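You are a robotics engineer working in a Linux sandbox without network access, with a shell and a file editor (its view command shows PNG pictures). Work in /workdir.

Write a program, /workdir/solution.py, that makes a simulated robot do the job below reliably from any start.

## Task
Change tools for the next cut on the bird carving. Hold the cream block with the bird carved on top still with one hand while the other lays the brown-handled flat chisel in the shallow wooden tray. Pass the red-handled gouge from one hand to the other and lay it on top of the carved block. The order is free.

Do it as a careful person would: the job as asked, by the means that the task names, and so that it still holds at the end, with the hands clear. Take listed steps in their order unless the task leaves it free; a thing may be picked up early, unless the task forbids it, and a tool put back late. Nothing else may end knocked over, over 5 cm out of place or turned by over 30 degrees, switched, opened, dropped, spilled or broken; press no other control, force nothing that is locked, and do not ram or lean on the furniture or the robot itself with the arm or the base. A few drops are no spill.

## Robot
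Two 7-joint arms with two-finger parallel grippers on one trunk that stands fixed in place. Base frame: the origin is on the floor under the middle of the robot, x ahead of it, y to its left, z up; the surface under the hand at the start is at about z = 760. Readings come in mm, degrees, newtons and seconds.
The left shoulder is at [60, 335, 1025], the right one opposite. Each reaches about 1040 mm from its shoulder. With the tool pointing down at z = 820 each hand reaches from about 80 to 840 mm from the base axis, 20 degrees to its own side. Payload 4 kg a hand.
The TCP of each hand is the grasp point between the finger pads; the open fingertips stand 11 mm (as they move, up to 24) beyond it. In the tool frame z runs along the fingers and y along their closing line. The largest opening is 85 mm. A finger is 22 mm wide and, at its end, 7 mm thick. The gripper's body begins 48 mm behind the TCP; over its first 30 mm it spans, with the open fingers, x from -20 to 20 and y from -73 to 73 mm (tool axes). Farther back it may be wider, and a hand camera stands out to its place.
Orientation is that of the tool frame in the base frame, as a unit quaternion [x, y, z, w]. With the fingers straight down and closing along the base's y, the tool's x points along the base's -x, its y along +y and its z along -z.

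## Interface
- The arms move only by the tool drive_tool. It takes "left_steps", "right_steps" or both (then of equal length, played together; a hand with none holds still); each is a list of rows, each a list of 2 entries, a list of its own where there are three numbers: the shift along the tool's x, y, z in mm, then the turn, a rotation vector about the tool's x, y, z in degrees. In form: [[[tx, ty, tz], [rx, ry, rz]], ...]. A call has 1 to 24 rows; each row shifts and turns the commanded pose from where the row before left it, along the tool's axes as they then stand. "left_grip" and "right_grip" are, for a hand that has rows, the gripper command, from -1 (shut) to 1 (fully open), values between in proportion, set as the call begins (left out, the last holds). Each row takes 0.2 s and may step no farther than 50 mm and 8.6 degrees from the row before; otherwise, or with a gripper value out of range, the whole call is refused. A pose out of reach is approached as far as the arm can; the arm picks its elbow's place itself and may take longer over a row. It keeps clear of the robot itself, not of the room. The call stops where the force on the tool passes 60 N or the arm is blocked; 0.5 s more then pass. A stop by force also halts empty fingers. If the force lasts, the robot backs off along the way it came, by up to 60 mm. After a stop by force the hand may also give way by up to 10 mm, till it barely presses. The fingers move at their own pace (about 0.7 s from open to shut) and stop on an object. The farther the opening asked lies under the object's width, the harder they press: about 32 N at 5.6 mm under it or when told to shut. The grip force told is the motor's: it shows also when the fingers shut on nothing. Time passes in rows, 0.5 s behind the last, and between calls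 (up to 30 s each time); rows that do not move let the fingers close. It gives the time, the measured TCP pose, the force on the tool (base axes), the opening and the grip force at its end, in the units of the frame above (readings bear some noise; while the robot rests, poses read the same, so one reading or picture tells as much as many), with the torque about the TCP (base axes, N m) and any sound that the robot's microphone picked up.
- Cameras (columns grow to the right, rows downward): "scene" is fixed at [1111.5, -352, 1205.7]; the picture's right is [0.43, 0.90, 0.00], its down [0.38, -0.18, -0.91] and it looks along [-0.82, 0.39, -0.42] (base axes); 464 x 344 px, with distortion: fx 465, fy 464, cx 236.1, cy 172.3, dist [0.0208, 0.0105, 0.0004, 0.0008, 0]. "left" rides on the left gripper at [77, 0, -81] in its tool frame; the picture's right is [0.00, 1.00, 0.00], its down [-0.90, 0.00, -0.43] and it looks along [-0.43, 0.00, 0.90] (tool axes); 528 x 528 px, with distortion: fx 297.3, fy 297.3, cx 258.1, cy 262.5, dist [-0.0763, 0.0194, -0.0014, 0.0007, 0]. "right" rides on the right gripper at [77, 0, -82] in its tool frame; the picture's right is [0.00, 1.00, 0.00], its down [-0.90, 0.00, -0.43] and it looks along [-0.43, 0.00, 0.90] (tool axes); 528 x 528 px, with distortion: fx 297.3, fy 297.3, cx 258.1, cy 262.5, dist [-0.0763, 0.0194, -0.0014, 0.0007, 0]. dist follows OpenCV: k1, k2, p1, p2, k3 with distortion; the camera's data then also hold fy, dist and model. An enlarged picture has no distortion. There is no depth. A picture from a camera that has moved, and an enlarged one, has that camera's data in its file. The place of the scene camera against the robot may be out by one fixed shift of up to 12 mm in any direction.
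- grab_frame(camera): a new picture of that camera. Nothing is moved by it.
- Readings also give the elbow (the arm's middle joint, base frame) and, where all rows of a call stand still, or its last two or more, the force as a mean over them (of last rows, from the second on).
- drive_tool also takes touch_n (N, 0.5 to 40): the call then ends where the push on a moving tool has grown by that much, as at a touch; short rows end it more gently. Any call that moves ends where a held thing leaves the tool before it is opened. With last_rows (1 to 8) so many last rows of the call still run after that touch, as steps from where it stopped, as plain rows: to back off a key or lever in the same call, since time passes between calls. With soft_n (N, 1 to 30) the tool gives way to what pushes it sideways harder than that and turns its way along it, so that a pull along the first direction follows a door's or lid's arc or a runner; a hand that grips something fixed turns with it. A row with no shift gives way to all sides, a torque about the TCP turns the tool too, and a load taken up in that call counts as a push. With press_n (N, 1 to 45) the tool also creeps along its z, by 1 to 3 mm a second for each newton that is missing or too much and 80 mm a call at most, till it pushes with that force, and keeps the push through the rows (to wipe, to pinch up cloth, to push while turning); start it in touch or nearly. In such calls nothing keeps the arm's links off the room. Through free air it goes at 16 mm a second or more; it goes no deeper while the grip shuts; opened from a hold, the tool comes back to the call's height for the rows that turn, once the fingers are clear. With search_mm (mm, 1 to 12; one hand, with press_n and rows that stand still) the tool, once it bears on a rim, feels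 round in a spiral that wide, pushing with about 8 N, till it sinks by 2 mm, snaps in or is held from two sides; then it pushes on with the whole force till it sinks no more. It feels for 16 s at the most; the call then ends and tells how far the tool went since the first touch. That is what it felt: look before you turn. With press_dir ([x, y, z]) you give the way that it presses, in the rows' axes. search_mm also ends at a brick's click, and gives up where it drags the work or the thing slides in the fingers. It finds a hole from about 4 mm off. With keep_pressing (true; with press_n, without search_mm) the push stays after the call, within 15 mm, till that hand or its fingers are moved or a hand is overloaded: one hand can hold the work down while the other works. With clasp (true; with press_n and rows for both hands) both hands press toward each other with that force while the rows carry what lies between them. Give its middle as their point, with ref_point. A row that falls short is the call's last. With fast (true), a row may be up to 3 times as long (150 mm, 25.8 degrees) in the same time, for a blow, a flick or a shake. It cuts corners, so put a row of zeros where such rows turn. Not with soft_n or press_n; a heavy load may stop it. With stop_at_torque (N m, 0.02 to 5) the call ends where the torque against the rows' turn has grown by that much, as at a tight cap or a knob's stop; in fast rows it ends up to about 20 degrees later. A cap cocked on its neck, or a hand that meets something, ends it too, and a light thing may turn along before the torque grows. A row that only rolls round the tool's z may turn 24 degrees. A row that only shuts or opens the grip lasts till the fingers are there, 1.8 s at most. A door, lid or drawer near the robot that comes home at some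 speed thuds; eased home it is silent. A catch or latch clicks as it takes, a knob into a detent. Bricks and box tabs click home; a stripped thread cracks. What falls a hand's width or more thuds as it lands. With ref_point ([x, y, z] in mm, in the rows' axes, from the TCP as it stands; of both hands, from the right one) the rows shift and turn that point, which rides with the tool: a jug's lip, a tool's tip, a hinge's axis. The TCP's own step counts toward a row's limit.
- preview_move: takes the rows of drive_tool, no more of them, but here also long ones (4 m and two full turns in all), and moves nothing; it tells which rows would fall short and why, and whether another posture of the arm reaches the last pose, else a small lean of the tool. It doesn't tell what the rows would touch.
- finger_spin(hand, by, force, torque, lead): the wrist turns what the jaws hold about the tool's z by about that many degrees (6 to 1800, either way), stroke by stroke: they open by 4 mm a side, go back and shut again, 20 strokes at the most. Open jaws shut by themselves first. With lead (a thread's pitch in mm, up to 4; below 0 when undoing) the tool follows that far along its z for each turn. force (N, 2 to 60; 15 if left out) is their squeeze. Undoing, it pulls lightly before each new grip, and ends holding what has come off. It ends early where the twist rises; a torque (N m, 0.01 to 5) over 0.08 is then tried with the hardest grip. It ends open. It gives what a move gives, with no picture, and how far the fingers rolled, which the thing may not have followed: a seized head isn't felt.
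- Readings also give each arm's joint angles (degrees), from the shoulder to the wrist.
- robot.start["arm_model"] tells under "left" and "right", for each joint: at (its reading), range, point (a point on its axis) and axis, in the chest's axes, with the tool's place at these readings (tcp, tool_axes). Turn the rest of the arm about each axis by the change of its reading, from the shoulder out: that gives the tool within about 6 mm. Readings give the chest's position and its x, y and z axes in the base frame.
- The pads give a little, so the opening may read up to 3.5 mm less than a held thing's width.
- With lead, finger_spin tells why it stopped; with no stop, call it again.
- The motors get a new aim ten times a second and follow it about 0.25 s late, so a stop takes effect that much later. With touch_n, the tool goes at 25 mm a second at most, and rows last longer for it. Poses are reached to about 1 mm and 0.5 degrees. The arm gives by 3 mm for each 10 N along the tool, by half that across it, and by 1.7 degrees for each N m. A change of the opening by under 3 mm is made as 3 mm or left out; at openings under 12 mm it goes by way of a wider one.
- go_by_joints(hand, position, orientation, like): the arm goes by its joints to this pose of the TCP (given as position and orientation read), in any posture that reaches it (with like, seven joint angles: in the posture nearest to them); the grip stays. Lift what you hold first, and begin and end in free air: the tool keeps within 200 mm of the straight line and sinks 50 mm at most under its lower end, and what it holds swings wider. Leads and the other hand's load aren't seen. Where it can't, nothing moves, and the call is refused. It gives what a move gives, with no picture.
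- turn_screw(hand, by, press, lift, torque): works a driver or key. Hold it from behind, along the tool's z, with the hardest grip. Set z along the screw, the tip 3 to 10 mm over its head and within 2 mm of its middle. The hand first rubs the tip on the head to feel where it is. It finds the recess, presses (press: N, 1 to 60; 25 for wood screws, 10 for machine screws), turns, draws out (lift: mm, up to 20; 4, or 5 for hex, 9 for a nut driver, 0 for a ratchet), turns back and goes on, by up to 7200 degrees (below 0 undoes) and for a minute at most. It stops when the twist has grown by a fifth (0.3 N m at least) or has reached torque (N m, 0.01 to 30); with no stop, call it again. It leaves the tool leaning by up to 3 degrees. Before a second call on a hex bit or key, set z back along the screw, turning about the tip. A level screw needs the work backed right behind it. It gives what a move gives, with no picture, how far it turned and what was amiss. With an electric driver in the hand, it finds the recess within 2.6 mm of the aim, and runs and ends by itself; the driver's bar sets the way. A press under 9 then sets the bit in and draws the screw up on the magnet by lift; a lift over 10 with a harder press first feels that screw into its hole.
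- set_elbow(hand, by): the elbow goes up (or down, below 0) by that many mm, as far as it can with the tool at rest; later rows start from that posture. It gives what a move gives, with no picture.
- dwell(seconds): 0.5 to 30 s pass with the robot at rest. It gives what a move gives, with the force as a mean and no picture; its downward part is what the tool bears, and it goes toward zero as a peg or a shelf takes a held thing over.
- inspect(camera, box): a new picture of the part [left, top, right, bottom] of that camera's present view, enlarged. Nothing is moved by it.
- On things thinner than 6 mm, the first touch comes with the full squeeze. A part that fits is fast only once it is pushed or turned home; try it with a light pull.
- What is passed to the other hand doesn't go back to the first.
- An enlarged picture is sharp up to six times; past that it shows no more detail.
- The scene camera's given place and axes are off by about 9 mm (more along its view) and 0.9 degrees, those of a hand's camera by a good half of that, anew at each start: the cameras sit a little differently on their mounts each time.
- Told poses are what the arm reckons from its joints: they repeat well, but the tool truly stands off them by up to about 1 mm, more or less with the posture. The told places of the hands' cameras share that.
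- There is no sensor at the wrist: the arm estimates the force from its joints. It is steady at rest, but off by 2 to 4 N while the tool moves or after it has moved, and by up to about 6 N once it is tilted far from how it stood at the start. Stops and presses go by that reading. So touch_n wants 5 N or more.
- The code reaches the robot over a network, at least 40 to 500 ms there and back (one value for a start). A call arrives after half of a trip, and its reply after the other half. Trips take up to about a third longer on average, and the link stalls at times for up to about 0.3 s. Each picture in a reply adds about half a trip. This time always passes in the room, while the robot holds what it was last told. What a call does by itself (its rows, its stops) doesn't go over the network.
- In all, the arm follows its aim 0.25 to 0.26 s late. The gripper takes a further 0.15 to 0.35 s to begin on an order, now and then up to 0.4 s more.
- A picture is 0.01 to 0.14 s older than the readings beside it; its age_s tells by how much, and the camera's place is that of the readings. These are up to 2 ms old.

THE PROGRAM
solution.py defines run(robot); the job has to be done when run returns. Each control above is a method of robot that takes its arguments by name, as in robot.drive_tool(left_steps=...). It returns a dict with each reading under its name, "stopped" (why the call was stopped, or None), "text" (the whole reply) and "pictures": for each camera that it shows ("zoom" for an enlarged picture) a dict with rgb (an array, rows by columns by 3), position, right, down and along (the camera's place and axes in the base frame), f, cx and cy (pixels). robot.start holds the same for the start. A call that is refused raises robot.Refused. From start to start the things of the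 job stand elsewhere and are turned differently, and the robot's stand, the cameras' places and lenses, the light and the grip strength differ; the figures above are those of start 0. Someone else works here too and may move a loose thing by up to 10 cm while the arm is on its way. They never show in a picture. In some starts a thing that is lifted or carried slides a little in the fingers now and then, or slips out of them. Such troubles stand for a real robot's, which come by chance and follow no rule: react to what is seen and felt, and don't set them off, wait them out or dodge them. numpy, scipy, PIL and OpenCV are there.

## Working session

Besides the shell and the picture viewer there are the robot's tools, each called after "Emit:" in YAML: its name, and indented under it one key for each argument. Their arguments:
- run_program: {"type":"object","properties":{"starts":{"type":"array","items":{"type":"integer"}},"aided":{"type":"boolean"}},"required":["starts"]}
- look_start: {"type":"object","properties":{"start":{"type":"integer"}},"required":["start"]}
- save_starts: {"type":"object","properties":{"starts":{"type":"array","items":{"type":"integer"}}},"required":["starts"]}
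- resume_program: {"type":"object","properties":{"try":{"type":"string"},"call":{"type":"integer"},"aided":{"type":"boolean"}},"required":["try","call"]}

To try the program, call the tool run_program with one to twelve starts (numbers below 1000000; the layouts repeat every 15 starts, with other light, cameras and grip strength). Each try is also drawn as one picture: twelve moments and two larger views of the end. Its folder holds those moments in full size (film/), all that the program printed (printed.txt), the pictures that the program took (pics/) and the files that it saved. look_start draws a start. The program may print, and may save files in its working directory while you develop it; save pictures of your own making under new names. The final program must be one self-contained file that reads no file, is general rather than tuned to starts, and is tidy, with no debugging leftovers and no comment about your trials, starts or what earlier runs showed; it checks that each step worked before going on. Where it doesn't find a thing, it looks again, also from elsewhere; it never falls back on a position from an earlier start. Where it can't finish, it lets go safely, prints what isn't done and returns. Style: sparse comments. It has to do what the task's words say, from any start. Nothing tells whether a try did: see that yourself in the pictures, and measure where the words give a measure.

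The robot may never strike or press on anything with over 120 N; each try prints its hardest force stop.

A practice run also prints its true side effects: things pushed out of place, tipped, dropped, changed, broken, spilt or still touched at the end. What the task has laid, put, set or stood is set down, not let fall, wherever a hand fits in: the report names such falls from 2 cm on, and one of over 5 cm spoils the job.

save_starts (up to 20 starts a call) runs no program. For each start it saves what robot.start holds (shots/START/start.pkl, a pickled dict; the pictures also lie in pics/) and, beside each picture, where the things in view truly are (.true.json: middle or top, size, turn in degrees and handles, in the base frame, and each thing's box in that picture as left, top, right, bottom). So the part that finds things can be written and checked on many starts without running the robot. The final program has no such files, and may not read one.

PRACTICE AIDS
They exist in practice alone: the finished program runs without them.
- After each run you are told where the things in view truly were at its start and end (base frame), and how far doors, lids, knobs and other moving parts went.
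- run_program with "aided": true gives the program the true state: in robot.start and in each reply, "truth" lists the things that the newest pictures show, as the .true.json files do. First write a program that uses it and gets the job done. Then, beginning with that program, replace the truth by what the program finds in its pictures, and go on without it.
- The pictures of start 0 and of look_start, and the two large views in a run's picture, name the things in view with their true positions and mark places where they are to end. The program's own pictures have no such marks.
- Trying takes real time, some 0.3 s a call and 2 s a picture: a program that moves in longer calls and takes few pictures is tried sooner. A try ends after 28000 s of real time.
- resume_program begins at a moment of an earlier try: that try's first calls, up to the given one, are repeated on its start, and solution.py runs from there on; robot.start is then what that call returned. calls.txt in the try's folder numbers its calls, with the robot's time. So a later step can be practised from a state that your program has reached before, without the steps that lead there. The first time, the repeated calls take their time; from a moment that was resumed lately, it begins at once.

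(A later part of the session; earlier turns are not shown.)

```bash
cd /workdir; cat dev/build.sh; wc -l dev/p0_head.py dev/p1_plan.py dev/p3_rig.py dev/v1_view.py dev/v2_cal.py dev/v3_find.py dev/v4_scene.py dev/p4_job.py; cat dev/p0_head.py dev/p4_job.py
```

```text
#!/bin/bash
cd /workdir/dev
cat p0_head.py p1_plan.py p3_rig.py v1_view.py v2_cal.py v3_find.py v4_scene.py p4_job.py > ../final.py
if [ "$1" = dev ]; then cat ../final.py p9_dev.py > ../solution.py; else cp ../final.py ../solution.py; fi
python -m py_compile ../solution.py && wc -l ../solution.py
  128 dev/p0_head.py
  343 dev/p1_plan.py
  146 dev/p3_rig.py
   88 dev/v1_view.py
   60 dev/v2_cal.py
  200 dev/v3_find.py
  141 dev/v4_scene.py
  267 dev/p4_job.py
 1373 total
"""Lay the chisel in the tray while the block is held, then pass the gouge and lay it on the block.

Lengths are in mm, angles in degrees unless a name says otherwise.
A place is (x, y, z, yaw, pitch); a tool's yaw and pitch point from its butt to its blade.
A hand pose is (x, y, z, heading, lean): heading is the side that its camera is on,
and lean tips the hand over toward that side.
A grip is (offset along the tool, heading less the tool's yaw, lean against the tool, depth beyond the TCP).
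"""
import itertools
from collections import namedtuple
from contextlib import suppress

import cv2
import numpy as np
from scipy.optimize import least_squares
from scipy.spatial.transform import Rotation

HANDS = ("left", "right")
OTHER = {"left": "right", "right": "left"}
SIDE = {"left": 1, "right": -1}
UP = np.array([0.0, 0.0, 1.0])

TABLE = 760.0
BLOCK_SIDE, BLOCK_FACE, BLOCK_TOP = 90.0, TABLE + 58, TABLE + 62
TRAY_SIZE, TRAY_INSIDE = (185.0, 150.0), (170.0, 134.0)
TRAY_FLOOR, TRAY_RIM = TABLE + 5, TABLE + 22
TOOL_END, HANDLE_END, HANDLE_RADIUS = 74.5, 33.5, 10.5
BLADE_WIDTH = {"chisel": 12.0, "gouge": 7.0, "wide gouge": 14.0}
BALANCE, BUTT_GRIP, NECK_GRIP = -12.0, -55.0, 9.0
ON_BENCH, IN_TRAY, ON_BLOCK = (z + HANDLE_RADIUS for z in (TABLE, TRAY_FLOOR, BLOCK_TOP))

FINGER_TIP = 24.0
OPENING, LEAST_OPENING = 48.0, 27.0
CARRY = TABLE + 55
TRAVEL = TABLE + 175
REST = np.array([430, 370, TABLE + 290, 205, 0])
HOLD_FORCE = 14.0
ATTEMPTS = 10


class Trouble(Exception):
    """A step did not work out; the scene has to be looked at afresh."""


def wrap(angle):
    return (np.asarray(angle) + 180.0) % 360.0 - 180.0


def direction(yaw):
    a = np.radians(yaw)
    return np.stack([np.cos(a), np.sin(a), np.zeros_like(a)], -1)


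def unit(vectors):
    return vectors / np.linalg.norm(vectors, axis=-1, keepdims=True)


def turn(rotvec):
    rotvec = np.asarray(rotvec, float)
    return Rotation.from_rotvec(rotvec.reshape(-1, 3)).as_matrix().reshape(rotvec.shape + (3,))


def rotvec_of(matrix):
    return Rotation.from_matrix(matrix.reshape(-1, 3, 3)).as_rotvec().reshape(matrix.shape[:-1])


def axes_of(pose):
    ahead, lean = direction(pose[..., 3]), np.radians(pose[..., 4:5])
    x = ahead * np.cos(lean) - UP * np.sin(lean)
    z = -ahead * np.sin(lean) - UP * np.cos(lean)
    return np.stack([x, np.cross(z, x), z], -1)


def mirrored(pose, hand):
    """A pose given for the left hand, as it is for this hand."""
    return np.array(pose, float) * [1, SIDE[hand], 1, SIDE[hand], 1]


def at_height(pose, z):
    pose = np.array(pose, float)
    pose[..., 2] = z
    return pose


def raised(pose, distance):
    return at_height(pose, pose[2] + distance)


def backed_off(pose, distance):
    pose = np.array(pose, float)
    pose[..., :3] -= distance * axes_of(pose)[..., 2]
    return pose


def make_grip(offset, flip, lean):
    """The deepest grip whose fingertips still clear what the tool lies on."""
    a = np.radians(abs(lean))
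    return np.array([offset, flip, lean, FINGER_TIP - (HANDLE_RADIUS - 1.5 - 10 * np.sin(a)) / np.cos(a)])


def tool_axis(place):
    pitch = np.radians(place[..., 4:5])
    return direction(place[..., 3]) * np.cos(pitch) + UP * np.sin(pitch)


def pose_for(place, grip):
    lean = grip[2] - place[4] * np.cos(np.radians(grip[1]))
    return backed_off([*(place[:3] + grip[0] * tool_axis(place)), place[3] + grip[1], lean], grip[3])


def place_for(pose, grip):
    place = np.r_[backed_off(pose, -grip[3])[:3], pose[3] - grip[1], (grip[2] - pose[4]) * np.cos(np.radians(grip[1]))]
    place[:3] -= grip[0] * tool_axis(place)
    return place


def level_axes(yaw):
    return np.array([direction(yaw), direction(yaw + 90), UP])


def points_on(place, points):
    """Points given along, across and over a place, in the base frame."""
    return place[:3] + points @ [tool_axis(place), direction(place[3] + 90), UP]


def seen_from(place, points):
    """Points in the axes of a place."""
    return (points - place[:3]) @ level_axes(place[3]).T


# ---------------------------------------------------------------- the job

GOALS = {"chisel": "tray", "gouge": "block"}


class Job:
    def __init__(self, robot):
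        self.rig = Rig(robot)
        self.scene = Scene(self.rig)
        self.taker = None
        self.set_down = set()
        self.trails = {}
        self.openings = [OPENING, LEAST_OPENING + 2]

    def check(self, name, hand, tolerance=25.0):
        self.scene.check(name, self.scene.look(hand), tolerance)
        return self.scene.place[name]

    def check_held(self, name, hand):
        """A tool that has left the hand is to be looked for under it."""
        if not self.rig.holds_tool(hand):
            self.scene.place[name] = np.r_[self.rig.pose(hand)[:2], ON_BENCH, self.scene.place[name][3], 0]
            raise Trouble(f"the {name} slipped out")

    def hold_block(self, hand, route):
        """Holds the block down with shut fingers, which cannot catch on the carving; gives the force read before."""
        rig, attitude = self.rig, route.poses[-1, 3:]
        rig.open(hand, 60)
        rig.swing(hand, route.joints[0])
        rig.move(hand, raised(hold_pose(self.check("block", hand), *attitude), 30))
        pose = hold_pose(self.check("block", hand, 14), *attitude)
        rig.open(hand, 0)
        rig.move(hand, raised(pose, 18))
        free = rig.bearing(hand)
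        early = rig.feel(hand, pose, below=14)
        if early is None or abs(early) > 9:
            raise Trouble("the block's top is not where it was seen")
        rig.press_down(hand, HOLD_FORCE)
        self.keep_holding(hand, free)
        return free

    def keep_holding(self, hand, free):
        if self.rig.bearing(hand) - free < HOLD_FORCE / 2:
            self.rig.press_down(hand, HOLD_FORCE)
        if self.rig.bearing(hand) - free < HOLD_FORCE / 3:
            raise Trouble("the hand does not bear on the block")

    def make_room(self, name, hands):
        """Rolls a tool away from what it lies against, a facet at a time, with the fingertips on its handle."""
        rig, place = self.rig, self.scene.place
        side = roomier_side(place, name)
        options = [(hand, route) for flip in (side, 0, 180) for hand in hands for route in
                   clear_of(touch_routes(rig.arms[hand], place["block"], place[name], flip), rig.arms[OTHER[hand]])]
        if not options:
            raise Trouble(f"no hand gets at the {name}")
        hand, route = options[0]
        rig.swing(hand, route.joints[0])
        for _ in range(6):
            rig.open(hand, OPENING)
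            rig.move(hand, raised(pose_for(place[name], route.grip), 55))
            tool = self.check(name, hand, 40)
            away = np.r_[direction(tool[3] + side), 0, 0]
            toward_edge = away[0] < -0.3 and tool[0] < neighbours(place, name)[:, 0].min() + 10
            if opening_for(place, name, BALANCE) > LEAST_OPENING + 6 or roomier_side(place, name) != side or toward_edge:
                break
            touch = pose_for(tool, route.grip) + 3 * away
            rig.open(hand, 0)
            rig.move(hand, raised(touch, 20))
            if rig.feel(hand, touch, below=8) is not None:
                rig.press_down(hand, 6, rig.rows(hand, rig.pose(hand) + 18 * away, 2))
            rig.ease_off(hand)
        raise Trouble(f"the fingers had no room beside the {name}")

    def pick_up(self, name, hand, route):
        rig = self.rig
        rig.open(hand, OPENING)
        rig.swing(hand, route.joints[0])
        rig.move(hand, raised(pose_for(self.check(name, hand), route.grip), 65))
        grasp = pose_for(self.check(name, hand, 12), route.grip)
        opening = np.clip(opening_for(self.scene.place, name, route.grip[0]), LEAST_OPENING, self.openings[0])
        if opening < OPENING:
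            rig.open(hand, opening)
        rig.move(hand, raised(grasp, 28))
        early = rig.feel(hand, grasp, step=5)
        if early is not None:
            if early > 7:
                self.openings.reverse()
                raise Trouble(f"the fingers landed on something before they were round the {name}")
            rig.move(hand, raised(rig.pose(hand), 3.5))
        self.set_down.discard(name)
        rig.open(hand, 0)
        if not rig.holds_tool(hand):
            rig.open(hand, opening)
            raise Trouble(f"the fingers missed the {name}")
        self.trails[hand] = [at_height(grasp, rig.pose(hand)[2])]
        self.carry(name, hand, [at_height(grasp, route.poses[2, 2]), *route.poses[3:5]])

    def carry(self, name, hand, poses):
        """Moves a held tool leg by leg, and keeps the trail for the way back."""
        poses, trail = np.array(poses, float).reshape(-1, 5), self.trails[hand]
        poses[:, 3] += trail[-1][3] + wrap(poses[0, 3] - trail[-1][3]) - poses[0, 3]
        for pose in poses:
            try:
                self.rig.move(hand, [trail[-1], pose], step=25)
            finally:
                self.check_held(name, hand)
            trail.append(pose)

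    def lay(self, name, hand, pose):
        """Lowers the tool until it is borne, and lets go."""
        rig = self.rig
        self.carry(name, hand, raised(pose, 22))
        early = rig.feel(hand, pose, below=10, step=2.5, force=5)
        self.check_held(name, hand)
        if early is None or early > 14:
            raise Trouble(f"the {name} did not meet its support at the height that was seen")
        self.let_go(hand)
        self.set_down.add(name)

    def let_go(self, hand):
        self.rig.open(hand, 36)
        self.rig.ease_off(hand)
        self.rig.rise(hand)

    def lay_chisel(self):
        rig, scene = self.rig, self.scene
        grips = single_grips(scene.place, "chisel")
        plan = plan_chisel(rig.arms, scene.place, grips) if grips else self.make_room("chisel", HANDS)
        if not plan:
            raise Trouble("no way to reach block, chisel and tray together")
        holder, hold, route, late = plan
        hand = OTHER[holder]
        if late:
            self.pick_up("chisel", hand, route)
        free = self.hold_block(holder, hold)
        if not late:
            self.pick_up("chisel", hand, route)
        view = scene.look(hand)
        grip = scene.in_hand("chisel", hand, route.grip, [view])
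        scene.check("tray", view, 30)
        goal = min(tray_goals(scene.place), key=lambda goal: abs(wrap(goal[3] + grip[1] - rig.pose(hand)[3])))
        self.keep_holding(holder, free)
        self.lay("chisel", hand, pose_for(goal, grip))
        scene.place["chisel"] = goal
        rig.ease_off(holder)

    def take_over(self, giver, give_grip, route):
        """Closes the other hand on the free end of the gouge's handle; gives its grip."""
        rig, scene, taker = self.rig, self.scene, OTHER[giver]
        rig.open(taker, OPENING)
        rig.swing(taker, route.joints[0])
        for _ in range(3):
            give_grip = scene.in_hand("gouge", giver, give_grip, [scene.look(giver), scene.look(taker)])
            self.check_held("gouge", giver)
            spacing = abs(NECK_GRIP - BUTT_GRIP) * np.sign(route.grip[0] - give_grip[0])
            grip = np.r_[np.clip(give_grip[0] + spacing, BUTT_GRIP - 6, NECK_GRIP + 6), route.grip[1:]]
            grasp = pose_for(place_for(rig.pose(giver), give_grip), grip)
            rig.move(taker, backed_off(grasp, 40))
            if rig.feel(taker, grasp, step=5) is None:
                rig.open(taker, 0)
                if rig.holds_tool(taker):
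                    self.trails[taker] = [raised(grasp, ON_BENCH - CARRY), grasp]
                    return grip
                rig.open(taker, OPENING)
            rig.move(taker, backed_off(grasp, 115))
        raise Trouble("the second hand did not get hold of the gouge")

    def pass_gouge(self):
        """Picks up the gouge and passes it; gives the taker's grip with the gouge over the block."""
        rig, place = self.rig, self.scene.place
        grips = pass_grips(place)
        plan = plan_pass(rig.arms, place, grips) if grips else self.make_room("gouge", HANDS)
        if not plan:
            raise Trouble("no way to pass the gouge")
        giver, give, take = plan
        taker = OTHER[giver]
        self.pick_up("gouge", giver, give)
        self.carry("gouge", giver, give.poses[5])
        try:
            grip = self.take_over(giver, give.grip, take)
        except Trouble:
            rig.park(taker)
            raise
        rig.open(giver, OPENING)
        self.taker = taker
        rig.move(giver, backed_off(rig.pose(giver), 115))
        rig.park(giver)
        self.carry("gouge", taker, take.poses[2:4])
        return grip

    def fetch_gouge(self):
        """Once passed, the gouge stays with the taker: that hand alone picks it up again."""
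        arms, place = self.rig.arms, self.scene.place
        grips = single_grips(place, "gouge") or self.make_room("gouge", [self.taker])
        routes = carry_routes(arms[self.taker], place["block"], place["gouge"], grips, block_goals(place["block"]), ON_BLOCK + 35)
        routes = clear_of(routes, arms[OTHER[self.taker]])
        if not routes:
            raise Trouble(f"the {self.taker} hand does not reach the gouge")
        self.pick_up("gouge", self.taker, routes[0])
        return routes[0].grip

    def lay_gouge(self):
        scene = self.scene
        grip = self.fetch_gouge() if self.taker else self.pass_gouge()
        view = scene.look(self.taker)
        grip = scene.in_hand("gouge", self.taker, grip, [view])
        scene.check("block", view, 40)
        goal = block_goal(scene.place["block"], self.rig.pose(self.taker)[3] - grip[1])
        self.lay("gouge", self.taker, pose_for(goal, grip))
        scene.place["gouge"] = goal

    def put_back(self, hand):
        """Takes a held tool back along the way that it came and sets it down."""
        rig, trail = self.rig, self.trails.get(hand, [])
        if len(trail) > 1:
            with suppress(Trouble):
                rig.move(hand, trail[:0:-1], step=25)
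        if rig.holds_tool(hand):
            rig.feel(hand, at_height(rig.pose(hand), TABLE + 10), force=5)
        self.let_go(hand)

    def recover(self):
        """Leaves both hands empty and clear of things."""
        rig = self.rig
        for hand in HANDS:
            if rig.holds_tool(hand):
                with suppress(Trouble):
                    self.put_back(hand)
        for hand in HANDS:
            with suppress(Trouble):
                if rig.pose(hand)[2] < TRAVEL - 30:
                    rig.ease_off(hand)
                rig.open(hand, OPENING)
        with suppress(Trouble):
            rig.park_both()

    def holds(self, name):
        scene = self.scene
        return name in self.set_down and scene.has(name, GOALS[name]) and (
            scene.chisel_in_tray() if name == "chisel" else scene.gouge_on_block())

    def achieve(self, name, step):
        """Tries a step, each time after a look round, until the look shows that it holds."""
        for tries_left in range(ATTEMPTS, -1, -1):
            try:
                if not self.scene.knows(name, "block", "tray"):
                    print(f"The {name}, the block and the tray are not all to be found.")
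                    return
                if self.holds(name) or not tries_left:
                    return
                self.scene.fresh = False
                step()
            except Trouble as trouble:
                print(f"With the {name}: {trouble}.")
                self.recover()


def run(robot):
    job = Job(robot)
    job.achieve("chisel", job.lay_chisel)
    job.achieve("gouge", job.lay_gouge)
    if not job.holds("chisel"):
        print("Not done: the chisel has not been laid in the tray.")
    if not job.holds("gouge"):
        print("Not done: the gouge has not been passed and laid on the block.")
```

```bash
cd /workdir; cat dev/p3_rig.py dev/v4_scene.py
```

```text
# ---------------------------------------------------------------- moving

STILL = [[0.0, 0.0, 0.0], [0.0, 0.0, 0.0]]


class Rig:
    """The robot with its latest readings."""

    def __init__(self, robot):
        self.robot, self.now = robot, robot.start
        self.arms = {hand: Arm(robot.start, hand) for hand in HANDS}

    def frame(self, hand):
        return np.array(self.now[hand + "_position"], float), Rotation.from_quat(self.now[hand + "_orientation"]).as_matrix()

    def pose(self, hand):
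        position, rot = self.frame(hand)
        return np.r_[position, np.degrees([np.arctan2(rot[0, 1], -rot[1, 1]), np.arctan2(-rot[2, 0], -rot[2, 2])])]

    def joints(self, hand):
        return np.radians(self.now[hand + "_joint angles"])

    def width(self, hand):
        return self.now[hand + "_width"]

    def bearing(self, hand):
        return self.now[hand + "_wrist_force"][2]

    def holds_tool(self, hand):
        return 15 < self.width(hand) < 27 and self.now[hand + "_finger_force"] > 8

    def call(self, control, **arguments):
        try:
            self.now = getattr(self.robot, control)(**arguments)
        except self.robot.Refused as refusal:
            raise Trouble(f"{control} was refused: {refusal}")
        return self.now["stopped"]

    def rows(self, hand, poses, step, least=1):
        """Rows through the poses; the first heading is reached the short way, the others as given."""
        position, rot = self.frame(hand)
        poses = np.array(poses, float).reshape(-1, 5)
        here = self.pose(hand)
        here[3] = poses[0, 3] - wrap(poses[0, 3] - here[3])
        rows = []
        for start, end in zip([here, *poses], poses):
            change = end - start
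            count = max(least, int(np.ceil(max(np.linalg.norm(change[:3]) / step, np.linalg.norm(change[3:]) / 7))))
            for k in range(1, count + 1):
                pose = start + change * k / count
                axes = axes_of(pose)
                rows.append([(rot.T @ (pose[:3] - position)).tolist(), np.degrees(rotvec_of(rot.T @ axes)).tolist()])
                position, rot = pose[:3], axes
        return rows

    def play(self, rows, **options):
        """Plays rows for one or both hands and tells why they stopped, if they did."""
        count = max(map(len, rows.values()))
        for first in range(0, count, 24):
            part = {hand + "_steps": (own + [STILL] * count)[first:min(first + 24, count)] for hand, own in rows.items()}
            stopped = self.call("drive_tool", **part, **options)
            if stopped:
                return stopped
        return None

    def move(self, hand, poses, step=40.0):
        stopped = self.play({hand: self.rows(hand, poses, step)})
        goal = np.array(poses, float).reshape(-1, 5)[-1]
        if stopped or np.linalg.norm(self.pose(hand)[:3] - goal[:3]) > 6:
            raise Trouble(f"the {hand} hand did not get there: {stopped or 'out of reach'}")

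    def feel(self, hand, pose, below=0.0, step=4.0, force=6.0):
        """Moves slowly down to the pose, or below it; gives how far over the pose it touched something, else None.

        The force reading is rough in motion, so an early touch counts only when it comes twice at one spot.
        """
        last = np.inf
        while self.play({hand: self.rows(hand, raised(pose, -below), step)}, touch_n=force):
            early = self.pose(hand)[2] - pose[2]
            if early < 4 or last - early < 2:
                return early
            last = early
        return None

    def open(self, hand, width):
        self.play({hand: [STILL]}, **{hand + "_grip": 2 * width / 85 - 1})

    def press_down(self, hand, force, rows=(STILL,) * 8):
        down = (self.frame(hand)[1].T @ -UP).tolist()
        self.play({hand: list(rows)}, press_n=force, press_dir=down, keep_pressing=True)

    def ease_off(self, hand):
        """Ends a push, in which the commanded pose lies under the measured one."""
        self.play({hand: self.rows(hand, raised(self.pose(hand), 30), 10)})

    def rise(self, hand, z=TRAVEL):
        if self.pose(hand)[2] < z - 3:
            self.move(hand, at_height(self.pose(hand), z))

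    def swing_clearance(self, hand, starts, ends):
        """Clearance along straight joint moves, to the other arm, the trunk and things on the bench."""
        arm, other = self.arms[hand], OTHER[hand]
        balls = arm.balls(starts[:, None] + np.linspace(0, 1, 16)[:, None] * (ends - starts)[:, None])
        obstacle = self.arms[other].balls(self.joints(other))
        low = (balls[..., :HAND, 2] - RADII[:HAND]).min(-1) - BLOCK_TOP - 25
        return np.minimum(np.minimum(gap(balls, RADII, obstacle, RADII), arm.room(balls)), low).min(1)

    def swing(self, hand, joints):
        """Goes to a posture by the joints, by way of another one where the straight move is tight."""
        arm, here = self.arms[hand], self.joints(hand)
        stops, direct = [joints], self.swing_clearance(hand, here[None], joints[None])[0]
        if direct < 35:
            grid = np.array(list(itertools.product((330, 450, 570), SIDE[hand] * np.array([50, 200, 350, 500]),
                                                   (TRAVEL + 20, TRAVEL + 120), range(0, 360, 45), [0], SWIVELS[:3])), float)
            vias = arm.postures(grid[:, :5], grid[:, 5])
            vias = vias[arm.slack(vias) > 8]
            clear = np.minimum(self.swing_clearance(hand, np.tile(here, (len(vias), 1)), vias),
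                               self.swing_clearance(hand, vias, np.tile(joints, (len(vias), 1))))
            effort = np.abs(vias - here).max(1) + np.abs(vias - joints).max(1)
            best = np.argmax(np.minimum(clear, 40) - 2 * effort)
            if clear[best] > direct + 5:
                stops, direct = [vias[best], joints], clear[best]
        if direct < 0:
            raise Trouble(f"no clear way for the {hand} arm")
        for q in stops:
            tcp, rot, _, _ = arm.forward(q)
            if self.call("go_by_joints", hand=hand, position=tcp.tolist(), like=np.degrees(q).tolist(),
                         orientation=Rotation.from_matrix(rot).as_quat().tolist()):
                raise Trouble(f"the {hand} arm was stopped: {self.now['stopped']}")

    def park(self, hand):
        self.rise(hand)
        if np.abs(self.arms[hand].rest - self.joints(hand)).max() > 0.15:
            self.swing(hand, self.arms[hand].rest)

    def park_both(self):
        """Parks the outer hand first, or the other one if that is in its way."""
        first, second = sorted(HANDS, key=lambda hand: -SIDE[hand] * self.pose(hand)[1])
        try:
            self.park(first)
        except Trouble:
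            self.park(second)
            second = first
        self.park(second)


# ---------------------------------------------------------------- the scene

TOURS = ([(380, 200, 320, 180, 0), (590, 200, 290, 180, 0), (560, 240, 290, 270, 0), (700, 190, 250, 355, -20),
          (640, 370, 260, 270, -10)],
         [(380, 170, 240, 180, -20), (500, 170, 230, 250, -15), (650, 170, 230, 300, -20), (700, 330, 230, 340, -20),
          (500, 400, 240, 260, -20)])
BENCH_MIDDLE, BENCH_REACH = np.array([570.0, 0.0, TABLE]), (370, 560)
SURE, FAIR, LIKELY = 0.65, 0.5, 0.27


class Scene:
    """Where the things are, as far as the hands' cameras have shown."""

    def __init__(self, rig):
        self.rig, self.place = rig, {}
        self.mounts = self.levels = None
        self.fresh = False

    def has(self, *names):
        return all(name in self.place for name in names)

    def look(self, hand):
        view = View(self.rig, hand, self.rig.robot.grab_frame(camera=hand)["pictures"][hand])
        if self.mounts:
            view.adjust(self.mounts[hand], self.levels[hand])
        return view

    def tour(self, lookouts):
        """Pictures from both hands along a round that begins and ends at rest."""
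        rig, views = self.rig, []
        for pose in [raised(lookout, TABLE) for lookout in lookouts] + [REST]:
            stopped = rig.play({hand: rig.rows(hand, mirrored(pose, hand), 45) for hand in HANDS})
            if stopped:
                raise Trouble(f"the look round was stopped: {stopped}")
            views += [self.look(hand) for hand in HANDS]
        if not self.mounts:
            self.levels = {hand: np.median([view.level for view in views if view.hand == hand], 0) for hand in HANDS}
            self.mounts = calibrate(views, self.levels)
        return views

    def knows(self, *needed):
        """Whether the needed things are found; unless the last look round is still good, it takes up to two."""
        return self.fresh and self.has(*needed) or self.survey(needed) or self.survey(needed)

    def survey(self, needed):
        """Finds all things afresh, with more pictures from elsewhere if a needed one does not show clearly."""
        earlier, views = self.place, []
        for lookouts in TOURS:
            self.rig.park_both()
            views += self.tour(lookouts)
            self.place, self.fresh, quality = {}, True, {}
            for name in ("block", "tray", "wide gouge", "chisel", "gouge"):
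                place, quality[name] = self.search(name, views, earlier.get(name))
                if place is not None:
                    self.place[name] = place
            if all(quality[name] > SURE for name in needed):
                break
        return self.has(*needed)

    def guesses(self, name, views, last_seen):
        """Ever wider sets of places to try: where the thing was, on all that it may lie on, and propped up."""
        if last_seen is not None:
            yield [last_seen]
        if name in BOXES:
            yield candidates(name, views, at_height(BENCH_MIDDLE, BOXES[name][2]), BENCH_REACH, 8)
            return
        if name != "wide gouge":
            yield candidates(name, views, at_height(BENCH_MIDDLE, ON_BENCH), BENCH_REACH, 8)
        for support, z in (("tray", IN_TRAY + 4), ("block", ON_BLOCK)):
            if support in self.place:
                yield candidates(name, views, at_height(self.place[support], z), (170, 170), 3)
        if name != "wide gouge":
            yield propped_candidates(name, views)

    def search(self, name, views, last_seen):
        """The best sighting of a thing that is good enough; near where it was last, a poorer one will do."""
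        def belief(sighting):
            near = last_seen is not None and np.linalg.norm((sighting.place - last_seen)[:2]) < 170
            return sighting.quality + 0.15 * near

        found, tool = [], name not in BOXES
        for guesses in self.guesses(name, views, last_seen):
            found += [best_sighting(name, [guess], views, tool) for guess in guesses]
            if any(sighting.quality > SURE for sighting in found):
                break
        best = max((sighting for sighting in found if belief(sighting) > FAIR), key=belief, default=UNSEEN)
        return self.settled(name, best, views) if tool and best.quality else best

    def settled(self, name, sighting, views):
        """A tool lies flat on what is under it, unless the views clearly show otherwise."""
        place, height = sighting.place, ON_BENCH
        for support, z in (("tray", IN_TRAY), ("block", ON_BLOCK)):
            if support in self.place and (2 * np.abs(seen_from(self.place[support], place[:3])[:2]) < BOXES[support][:2]).all():
                height = z
        flat = best_sighting(name, [np.r_[place[:2], height, place[3], 0]], views)
        return flat if flat.quality > sighting.quality - 0.06 else sighting

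    def check(self, name, view, tolerance):
        """Finds a thing again from close by; it must not have moved by more than the tolerance."""
        before = self.place[name]
        sighting = best_sighting(name, [before], [view])
        if sighting.quality < SURE:
            elsewhere = best_sighting(name, candidates(name, [view], before, (200, 200), 3), [view])
            sighting = elsewhere if elsewhere.quality > sighting.quality + 0.1 else sighting
        if sighting.quality < LIKELY:
            raise Trouble(f"the {name} is not seen where it was")
        after, period = sighting.place, SYMMETRY.get(name, 360)
        after[3] = before[3] + (after[3] - before[3] + period / 2) % period - period / 2
        self.place[name] = after
        if np.linalg.norm((after - before)[:4]) > tolerance:
            raise Trouble(f"the {name} has been moved")

    def in_hand(self, name, hand, grip, views):
        """The grip as the views show it, in which the tool is then masked.

        The tool may have slid along, sunk, or tipped toward its heavy end.
        """
        pose = self.rig.pose(hand)
        tipping = np.sign(round(grip[0] - BALANCE, -1)) * np.cos(np.radians(grip[1]))
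        slides = box(np.arange(-12, 13, 1.5), tipping * np.arange(0, 13, 2), np.arange(0, 9, 2))
        grips = grip + np.insert(slides, 1, 0, axis=1)
        places = np.array([place_for(pose, option) for option in grips])
        clear, sight = evidence(name, places, views, 1.5)
        shares = TOOL_SHARES * ((sight > 0).mean(0) > 0.9)
        best = np.argmax(clear @ shares - np.abs(slides) @ [1e-2, 5e-3, 5e-3] / len(views))
        blade = BLADE_WIDTH[name] / 2 + 4
        for view, part in itertools.product(views, (box((-80, 39), (-13, 13), (-13, 13)), box((33, 80), (-blade, blade), (-7, 7)))):
            view.hide(points_on(places[best], part))
        return grips[best]

    def chisel_in_tray(self):
        chisel = self.place["chisel"]
        ends = seen_from(self.place["tray"], tool_ends(chisel))[:, :2]
        return (np.abs(ends) < np.array(TRAY_INSIDE) / 2 + 4).all() and chisel[2] < IN_TRAY + 5

    def gouge_on_block(self):
        gouge = self.place["gouge"]
        balance = seen_from(self.place["block"], gouge[:3] + BALANCE * tool_axis(gouge))[:2]
        return np.abs(balance).max() < BLOCK_SIDE / 2 - 15 and abs(gouge[2] - ON_BLOCK) < 8
```

```bash
cd /workdir; cat dev/v1_view.py dev/v2_cal.py dev/v3_find.py
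```

```text
# ---------------------------------------------------------------- pictures

TONES = np.float32([[1 / 3, 1, 0], [1 / 3, -1, 1], [1 / 3, 0, -1]])


def box(xs, ys, zs):
    return np.array(list(itertools.product(xs, ys, zs)), float)


def plane(xs, ys, z):
    return np.stack(np.broadcast_arrays(xs[:, None], ys[None, :], z), -1)


class View:
    """A picture from a hand's camera, with the robot's own parts masked out.

    Its tones are lightness, redness and yellowness, on a log scale and relative to the bench.
    """

    def __init__(self, rig, hand, picture):
        self.hand, self.picture = hand, picture
        self.raw = cv2.GaussianBlur(np.log(np.float32(picture["rgb"]) + 8) @ TONES, (0, 0), 0.7)
        self.level = np.median(self.raw[:len(self.raw) // 2], (0, 1))
        half = rig.width(hand) / 2
        tip = FINGER_TIP + 3 - 13 * (half / 42.5) ** 2.5
        parts = [box((-22, 22), (-75, 75), (-70, -42))]
        for side in (-1, 1):
            parts.append(np.r_[box((-14, 14), (side * (half - 1), side * (half + 11)), (-25, tip)),
                               box((-20, 20), (side * (half - 3), side * (half + 38)), (-48, -22))])
        position, rot = rig.frame(hand)
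        self.gripper = [position + corners @ rot.T for corners in parts]
        self.other_arm = rig.arms[OTHER[hand]].balls(rig.joints(OTHER[hand]))

    def placed(self, mount):
        """Place and axes of the camera, given the shift and the turn (in milliradians) of its mount."""
        told = np.array([self.picture[key] for key in ("right", "down", "along")], float).T
        return self.picture["position"] + told @ mount[:3], told @ turn(mount[3:] / 1000)

    def adjust(self, mount, usual_level):
        self.eye, self.axes = self.placed(mount)
        leeway = np.float32([0.2, 0.05, 0.05])
        self.tones = self.raw - np.clip(self.level, usual_level - leeway, usual_level + leeway)
        self.clear = np.ones(self.raw.shape[:2], np.uint8)
        for corners in self.gripper:
            self.hide(corners)
        for pixel, depth, radius in zip(self.pixels(self.other_arm), (self.other_arm - self.eye) @ self.axes[:, 2], RADII):
            if depth > radius:
                cv2.circle(self.clear, tuple(map(int, pixel)), int(self.picture["f"] * radius / depth), 0, -1)

    def hide(self, corners):
        cv2.fillConvexPoly(self.clear, cv2.convexHull(np.int32(self.pixels(corners))), 0)

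    def pixels(self, points):
        lens = self.picture
        k1, k2, p1, p2 = np.float32(lens.get("dist", np.zeros(4))[:4])
        local = (np.float32(points) - np.float32(self.eye)) @ np.float32(self.axes)
        depth = np.maximum(local[..., 2], np.hypot(local[..., 0], local[..., 1]) / 3 + 1e-3)
        x, y = local[..., 0] / depth, local[..., 1] / depth
        r2 = x * x + y * y
        radial = 1 + k1 * r2 + k2 * r2 * r2
        u = lens["cx"] + lens["f"] * (x * radial + 2 * p1 * x * y + p2 * (r2 + 2 * x * x))
        v = lens["cy"] + lens.get("fy", lens["f"]) * (y * radial + p1 * (r2 + 2 * y * y) + 2 * p2 * x * y)
        return np.float32(np.stack([u, v], -1))

    def sample(self, points):
        """Tones at a grid of points, and whether each is in sight."""
        pixels = self.pixels(points).reshape(len(points), -1, 2)
        tones = cv2.remap(self.tones, pixels, None, cv2.INTER_LINEAR, borderMode=cv2.BORDER_REPLICATE)
        seen = cv2.remap(self.clear, pixels, None, cv2.INTER_NEAREST)
        return tones.reshape(points.shape), seen.reshape(points.shape[:-1]) > 0

    def weight(self, points):
        """How well points are seen: best from close by and from straight above."""
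        rays = self.eye - points
        distance = np.linalg.norm(rays, axis=-1)
        return (rays[..., 2] / distance) ** 4 * (300 / distance) ** 2


def top_view(views, grid):
    """Tones on a level grid, blended from all views, and where there are any."""
    total, weights = 0.0, 0.0
    for view in views:
        tones, seen = view.sample(grid)
        weight = view.weight(grid) * seen * cv2.blur(np.float32(seen), (15, 15)) ** 4
        total, weights = total + tones * weight[..., None], weights + weight
    return np.float32(total / np.maximum(weights, 1e-9)[..., None]), weights > 1e-4


def grain_matches(views):
    """Patches of the bench's grain seen in two views, as (view, view, ray, ray, weights)."""
    spacing, size, reach = 1.5, 20, 13
    grid = plane(np.arange(240, 860, spacing), np.arange(-600, 600, spacing), TABLE)
    maps = []
    for view in views:
        values, seen = view.sample(grid)
        grey = values[..., 0]
        seen &= np.linalg.norm(grid[..., :2] - view.eye[:2], axis=-1) < 1.2 * (view.eye[2] - TABLE)
        plain = seen & (np.abs(grey) < 0.55)
        whole = cv2.erode(plain.astype(np.uint8), np.ones((2 * size + 5, 2 * size + 5), np.uint8))
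        maps.append((np.clip(grey - cv2.GaussianBlur(grey, (0, 0), 4), -0.1, 0.1), whole))
    margin, matches = size + reach, []
    for a, b in itertools.combinations(range(len(views)), 2):
        common = (maps[a][1] & maps[b][1])[margin:-margin:24, margin:-margin:24]
        for i, j in np.argwhere(common) * 24 + margin:
            fit = cv2.matchTemplate(maps[b][0][i - margin:i + margin + 1, j - margin:j + margin + 1],
                                    maps[a][0][i - size:i + size + 1, j - size:j + size + 1], cv2.TM_CCOEFF_NORMED)
            m, n = np.unravel_index(np.argmax(fit), fit.shape)
            if fit[m, n] < 0.55 or min(m, n) == 0 or max(m, n) == 2 * reach:
                continue
            p = fit[m - 1:m + 2, n - 1:n + 2]
            mixed = (p[0, 2] + p[2, 0] - p[0, 0] - p[2, 2]) / 4
            bend = np.array([[2 * p[1, 1] - p[0, 1] - p[2, 1], mixed], [mixed, 2 * p[1, 1] - p[1, 0] - p[1, 2]]])
            if np.linalg.eigvalsh(bend)[0] < 0.005:
                continue
            peak = np.array([m, n]) - reach + np.linalg.solve(bend, [p[2, 1] - p[0, 1], p[1, 2] - p[1, 0]]) / 2
            rays = [(point - view.eye) @ view.axes
                    for point, view in ((grid[i, j], views[a]), (grid[i, j] + np.r_[peak * spacing, 0], views[b]))]
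            matches.append((a, b, *rays, np.linalg.cholesky(bend / np.trace(bend)).T))
    return matches


def calibrate(views, levels):
    """The errors of the two camera mounts that make all views of the bench agree; the views are adjusted to them."""
    mounts = {hand: np.zeros(6) for hand in HANDS}
    for view in views:
        view.adjust(mounts[view.hand], levels[view.hand])
    matches = grain_matches(views)
    if len(matches) < 30:
        return mounts
    first, second, first_rays, second_rays, weights = (np.array(column) for column in zip(*matches))

    def misfit(errors):
        eyes, axes = map(np.array, zip(*(view.placed(errors.reshape(2, 6)[HANDS.index(view.hand)]) for view in views)))
        spots = []
        for index, rays in ((first, first_rays), (second, second_rays)):
            way = (axes[index] @ rays[..., None])[..., 0]
            spots.append(eyes[index, :2] + way[:, :2] * (TABLE - eyes[index, 2:]) / way[:, 2:])
        return np.r_[(weights @ (spots[0] - spots[1])[..., None]).ravel(), errors / np.tile([4, 4, 4, 6, 6, 6], 2)]

    errors = np.zeros(12)
    for scale in (4.0, 1.0):
        errors = least_squares(misfit, errors, loss="cauchy", f_scale=scale).x
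    mounts = dict(zip(HANDS, errors.reshape(2, 6)))
    for view in views:
        view.adjust(mounts[view.hand], levels[view.hand])
    return mounts


# ---------------------------------------------------------------- finding things

BOXES = {"block": (BLOCK_SIDE, BLOCK_SIDE, BLOCK_FACE), "tray": (*TRAY_SIZE, TRAY_RIM)}
SYMMETRY = {"block": 90, "tray": 180}
PROBES = np.linspace(-1, 1, 12)
BOX_SHARES, TOOL_SHARES = np.full(4, 0.25), np.array([0.17, 0.17, 0.17, 0.17, 0.09, 0.09, 0.14])
HANDLE_PATCH = np.linspace(-66, 26, 47), np.linspace(-6, 6, 7)
HANDLE_TONES = {"chisel": ((0.0, 0.04, 0.0), (0.5, 0.11, 0.21)),
                "gouge": ((0.0, 0.47, -0.04), (0.5, 0.22, 0.21)),
                "wide gouge": ((0.55, -0.13, 0.17), (0.35, 0.12, 0.21))}
STEEL_PATCH = np.linspace(42, 70, 15), np.linspace(-2, 2, 3)

Sighting = namedtuple("Sighting", "place quality")
UNSEEN = Sighting(None, 0.0)


def box_outline(name, places, eye):
    """Points and outward normals of a box's silhouette: the foot of a side that faces the eye, else its top."""
    length, width, top = BOXES[name]
    normals = direction(places[:, 3:4] + [0, 90, 180, 270])[:, :, None]
    reach, span = np.array([[length, width] * 2, [width, length] * 2])[..., None, None] / 2
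    points = places[:, None, None, :3] + reach * normals + (span - 6) * PROBES[:, None] * np.cross(UP, normals)
    foot = TABLE + (6 * (np.abs(PROBES) < 0.6) if name == "block" else 1)
    points[..., 2] = np.where(((eye - points) * normals).sum(-1) > 0, foot, top)
    return points, normals


def tool_outline(name, places, eye):
    """Points and outward normals of the handle's sides, butt and neck, and of the blade's sides and tip."""
    middle, axis = places[:, None, :3], tool_axis(places)[:, None]
    across = unit(np.cross(axis, eye - middle))
    facing = np.cross(across, axis)
    slant = np.sign(((eye - middle + TOOL_END * axis) * axis).sum(-1, keepdims=True))
    line = PROBES[:, None]
    points = [(-24 + 44 * line) * axis + side * HANDLE_RADIUS * across for side in (1, -1)]
    points += [end * axis + 3 * line * across + lift * facing for end, lift in ((-TOOL_END, 6.5 * slant), (HANDLE_END, 7.5))]
    points += [(61 + 10 * line) * axis + side * BLADE_WIDTH[name] / 2 * across for side in (1, -1)]
    points += [TOOL_END * axis + 2 * line * across]
    return middle[:, None] + np.stack(points, 1), np.stack([across, -across, -axis, axis, across, -across, axis], 1)


def saturated(strength):
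    return 0.8 * np.tanh(strength) + 0.25 * np.tanh(strength / 4)


def contrast(name, step):
    """How much a step in tone, inside less outside, looks like an edge of the thing; about 1 at most."""
    if name in BOXES:
        return saturated(step @ np.float32([4, 0, 4 if name == "tray" else 0]))
    return saturated(np.sqrt(step ** 2 @ np.float32([16, 80, 50])))


def likeness(name, tones):
    """From 0 to 1: whether the tones could be those of a box, or the mean ones of a tool's handle."""
    light, red, yellow = np.moveaxis(tones, -1, 0)
    if name in BOXES:
        margins = [(light - 0.25) / 2, 0.1 - yellow] if name == "block" else [light / 2, yellow]
        return np.clip(np.min(margins, 0) / 0.08 + 0.5, 0, 1)
    usual, spread = HANDLE_TONES[name]
    return 1 / (1 + sum(np.square(np.square((tone - u) / s)) for tone, u, s in zip((light, red - yellow, yellow), usual, spread)))


def greyer(handle, steel):
    return np.clip((handle - steel) @ np.float32([0, 1, 1]) / 0.25, 0, 1)


def evidence(name, places, views, blur):
    """For each place and edge: how clearly the views show it, and how much of it is in sight."""
    total, weights, sight = 0.0, 0.0, 0.0
    for view in views:
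        points, normals = (box_outline if name in BOXES else tool_outline)(name, places, view.eye)
        reach = max(blur, 1.4 * np.linalg.norm(view.eye - places[0, :3]) / view.picture["f"])
        (inner, inner_seen), (outer, outer_seen) = (view.sample(points + way * reach * normals) for way in (-1, 1))
        pieces = points.shape[:2] + (4, 3)
        seen = (inner_seen & outer_seen).reshape(pieces).all(-1)
        step = (inner - outer).reshape(pieces + (3,)).mean(-2)
        found = contrast(name, step)
        if name not in BOXES:
            found[:, 3] = saturated(10 * step[:, 3, :, 1])
        weight = view.weight(places[0, :3]) * seen
        total, weights, sight = total + weight * found, weights + weight, np.maximum(sight, seen)
    return total.sum(-1) / np.maximum(weights.sum(-1), 1e-9), sight.mean(-1)


def fitness(name, places, views, blur):
    clear, sight = evidence(name, places, views, blur)
    return np.where(sight > 0, clear, 0.3) @ (BOX_SHARES if name in BOXES else TOOL_SHARES)


def best_near(name, place, views, spans, blur):
    """The best fitting place among those at the given steps along, across, up, in yaw and in pitch."""
    steps = np.array(list(itertools.product(*spans)), float)
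    places = place + np.c_[steps[:, :3] @ level_axes(place[3]), steps[:, 3:]]
    return places[np.argmax(fitness(name, places, views, blur) - np.abs(steps) @ [4e-4, 4e-4, 1e-3, 4e-4, 1e-3])]


def fit(name, place, views, afloat=False):
    """Moves the place to where the outline fits best; with afloat, in height and pitch too."""
    along, across = [np.arange(-6, 7, 3)] * 2 if name in BOXES else (np.arange(-21, 22, 3), np.arange(-4, 5, 2))
    place = best_near(name, place, views, (along, across, (-6, 0, 6, 12) if afloat else [0], (-2, 0, 2), [0]), 2.5)
    for size in (2.0, 2.0, 2.0, 1.0, 1.0, 0.5, 0.5):
        step = np.array([0, -size, size])
        rise = 2 * step if afloat else [0]
        place = best_near(name, place, views, (step, step, rise, 0.8 * step, rise), size + 0.5)
    return place


def clearness(name, place, views):
    """From 0 to about 1: whether all edges of the outline that are in sight show, and enough of them are."""
    clear, sight = (rows[0] for rows in evidence(name, place[None], views, 1.6 if name in BOXES else 1.0))
    shown = sight > 0
    if shown.sum() < 2:
        return 0.0
    return np.exp(np.log(np.maximum(clear[shown], 0.15)).mean()) * (0.7 + 0.3 * sight.mean())


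def looks(name, place, views):
    """From 0 to 1: how well what lies inside the outline suits the thing; a block has to be carved."""
    def inside(along, across):
        return top_view(views, points_on(place, plane(along, across, 0.0)))

    if name in BOXES:
        tones, seen = inside(*(np.arange(-0.38 * side, 0.38 * side, 1.5) for side in BOXES[name][:2]))
        if seen.mean() < 0.03:
            return 0.6
        relief = np.abs(tones[..., 0] - cv2.medianBlur(tones[..., 0], 5))[seen].mean()
        return min(likeness(name, tones[seen]).mean() / 0.65, 1) * (min(relief / 0.012, 1) ** 2 if name == "block" else 1)
    (handle, seen), (steel, steel_seen) = inside(*HANDLE_PATCH), inside(*STEEL_PATCH)
    rows = handle[seen.all(1)]
    if len(rows) < 3:
        return 0.0
    uneven = np.linalg.norm(rows.std(0).mean(0) * [2.5, 3 if name == "gouge" else 8, 6])
    wood = rows.mean((0, 1))
    grey = greyer(wood, np.median(steel[steel_seen], 0)) if steel_seen.mean() > 0.5 else 0.8
    return likeness(name, wood) * np.exp(-1.5 * uneven ** 2) * (0.4 + 0.6 * grey)


def candidates(name, views, middle, reach, count):
    """Places within reach (in x and y) of a middle where a top view at its height shows something like the thing."""
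    spacing = 2.0
    grid = middle[:3] + plane(*(np.arange(-r, r, spacing) for r in reach), 0.0)
    tones, seen = top_view(views, grid)
    seen = cv2.erode(np.float32(seen), np.ones((5, 5), np.uint8))
    slopes = np.gradient(cv2.GaussianBlur(tones, (0, 0), 1.2 if name in BOXES else 0.6), axis=(0, 1))

    def mean_over(image, along, across, yaw):
        cells = np.rint(plane(along, across, 0.0).reshape(-1, 3) @ level_axes(yaw)[:, :2] / spacing).astype(int)
        half = np.abs(cells).max()
        kernel = np.zeros((2 * half + 1,) * 2, np.float32)
        np.add.at(kernel, tuple(cells.T + half), 1 / len(cells))
        return cv2.filter2D(np.float32(image), -1, kernel, borderType=cv2.BORDER_CONSTANT)

    def edge(yaw, distance, first, last):
        over, beside = (contrast(name, -2 * (x * slopes[0] + y * slopes[1])) for x, y, _ in np.float32(level_axes(yaw)[:2]))
        return mean_over((over - 0.7 * np.abs(beside)) * seen, np.array([distance]), np.linspace(first, last, 60), yaw)

    def score(yaw):
        if name in BOXES:
            halves = np.array(BOXES[name][:2]) / 2
            edges = [edge(yaw + 90 * k, halves[k % 2], -halves[1 - k % 2], halves[1 - k % 2]) for k in range(4)]
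            inside = mean_over(likeness(name, tones) * seen, *(np.linspace(-half, half, 40) for half in halves), yaw)
            return (np.mean(edges, 0) + np.sort(edges, 0)[1]) * inside
        sides = [edge(yaw + 90, HANDLE_RADIUS, -25, 70), edge(yaw - 90, HANDLE_RADIUS, -70, 25)]
        blade = [edge(yaw + 90, BLADE_WIDTH[name] / 2, -72, -48), edge(yaw - 90, BLADE_WIDTH[name] / 2, 48, 72)]
        wood, steel = mean_over(tones, *HANDLE_PATCH, yaw), mean_over(tones, *STEEL_PATCH, yaw)
        return ((np.mean(sides, 0) + np.min(sides, 0)).clip(0) * (0.3 + np.min(blade, 0).clip(0))
                * likeness(name, wood) * (0.2 + 0.8 * greyer(wood, steel)))

    best, best_yaw = np.zeros(seen.shape), np.zeros(seen.shape)
    for yaw in np.arange(0, SYMMETRY.get(name, 360), 5.0):
        scores = score(yaw)
        best, best_yaw = np.maximum(best, scores), np.where(scores > best, yaw, best_yaw)
    places = []
    while len(places) < count and best.max() > 0.05:
        cell = np.unravel_index(np.argmax(best), best.shape)
        places.append(np.r_[grid[cell], best_yaw[cell], 0])
        best[np.linalg.norm(grid - grid[cell], axis=-1) < 30] = 0
    return places


def propped_candidates(name, views):
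    """Places for a tool that leans on something: each view alone gives a plane, all of them the pitch in it."""
    tips, slides = (grid.reshape(-1, 1) for grid in np.meshgrid(np.radians(np.arange(-48, 49, 3)), np.arange(-20, 21, 5)))
    for view in views:
        middle = view.eye + view.axes[:, 2] * (TABLE + 30 - view.eye[2]) / view.axes[2, 2]
        for guess in candidates(name, [view], middle, (220, 220), 2):
            axis, ray = tool_axis(guess), view.eye - guess[:3]
            axes = np.cos(tips) * axis + np.sin(tips) * unit(np.cross(np.cross(axis, ray), axis))
            rises = TABLE + 4 + TOOL_END * np.abs(axes[:, 2:]) - guess[2]
            angles = np.degrees([np.arctan2(axes[:, 1], axes[:, 0]), np.arcsin(axes[:, 2])])
            places = np.c_[guess[:3] + slides * axis + rises * ray / ray[2], angles.T]
            yield places[np.argmax(fitness(name, places, views, 2.5))]


def best_sighting(name, guesses, views, afloat=False):
    places = [fit(name, guess, views, afloat) for guess in guesses]
    sightings = [Sighting(place, clearness(name, place, views) * looks(name, place, views)) for place in places]
    return max(sightings, key=lambda sighting: sighting.quality, default=UNSEEN)
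```

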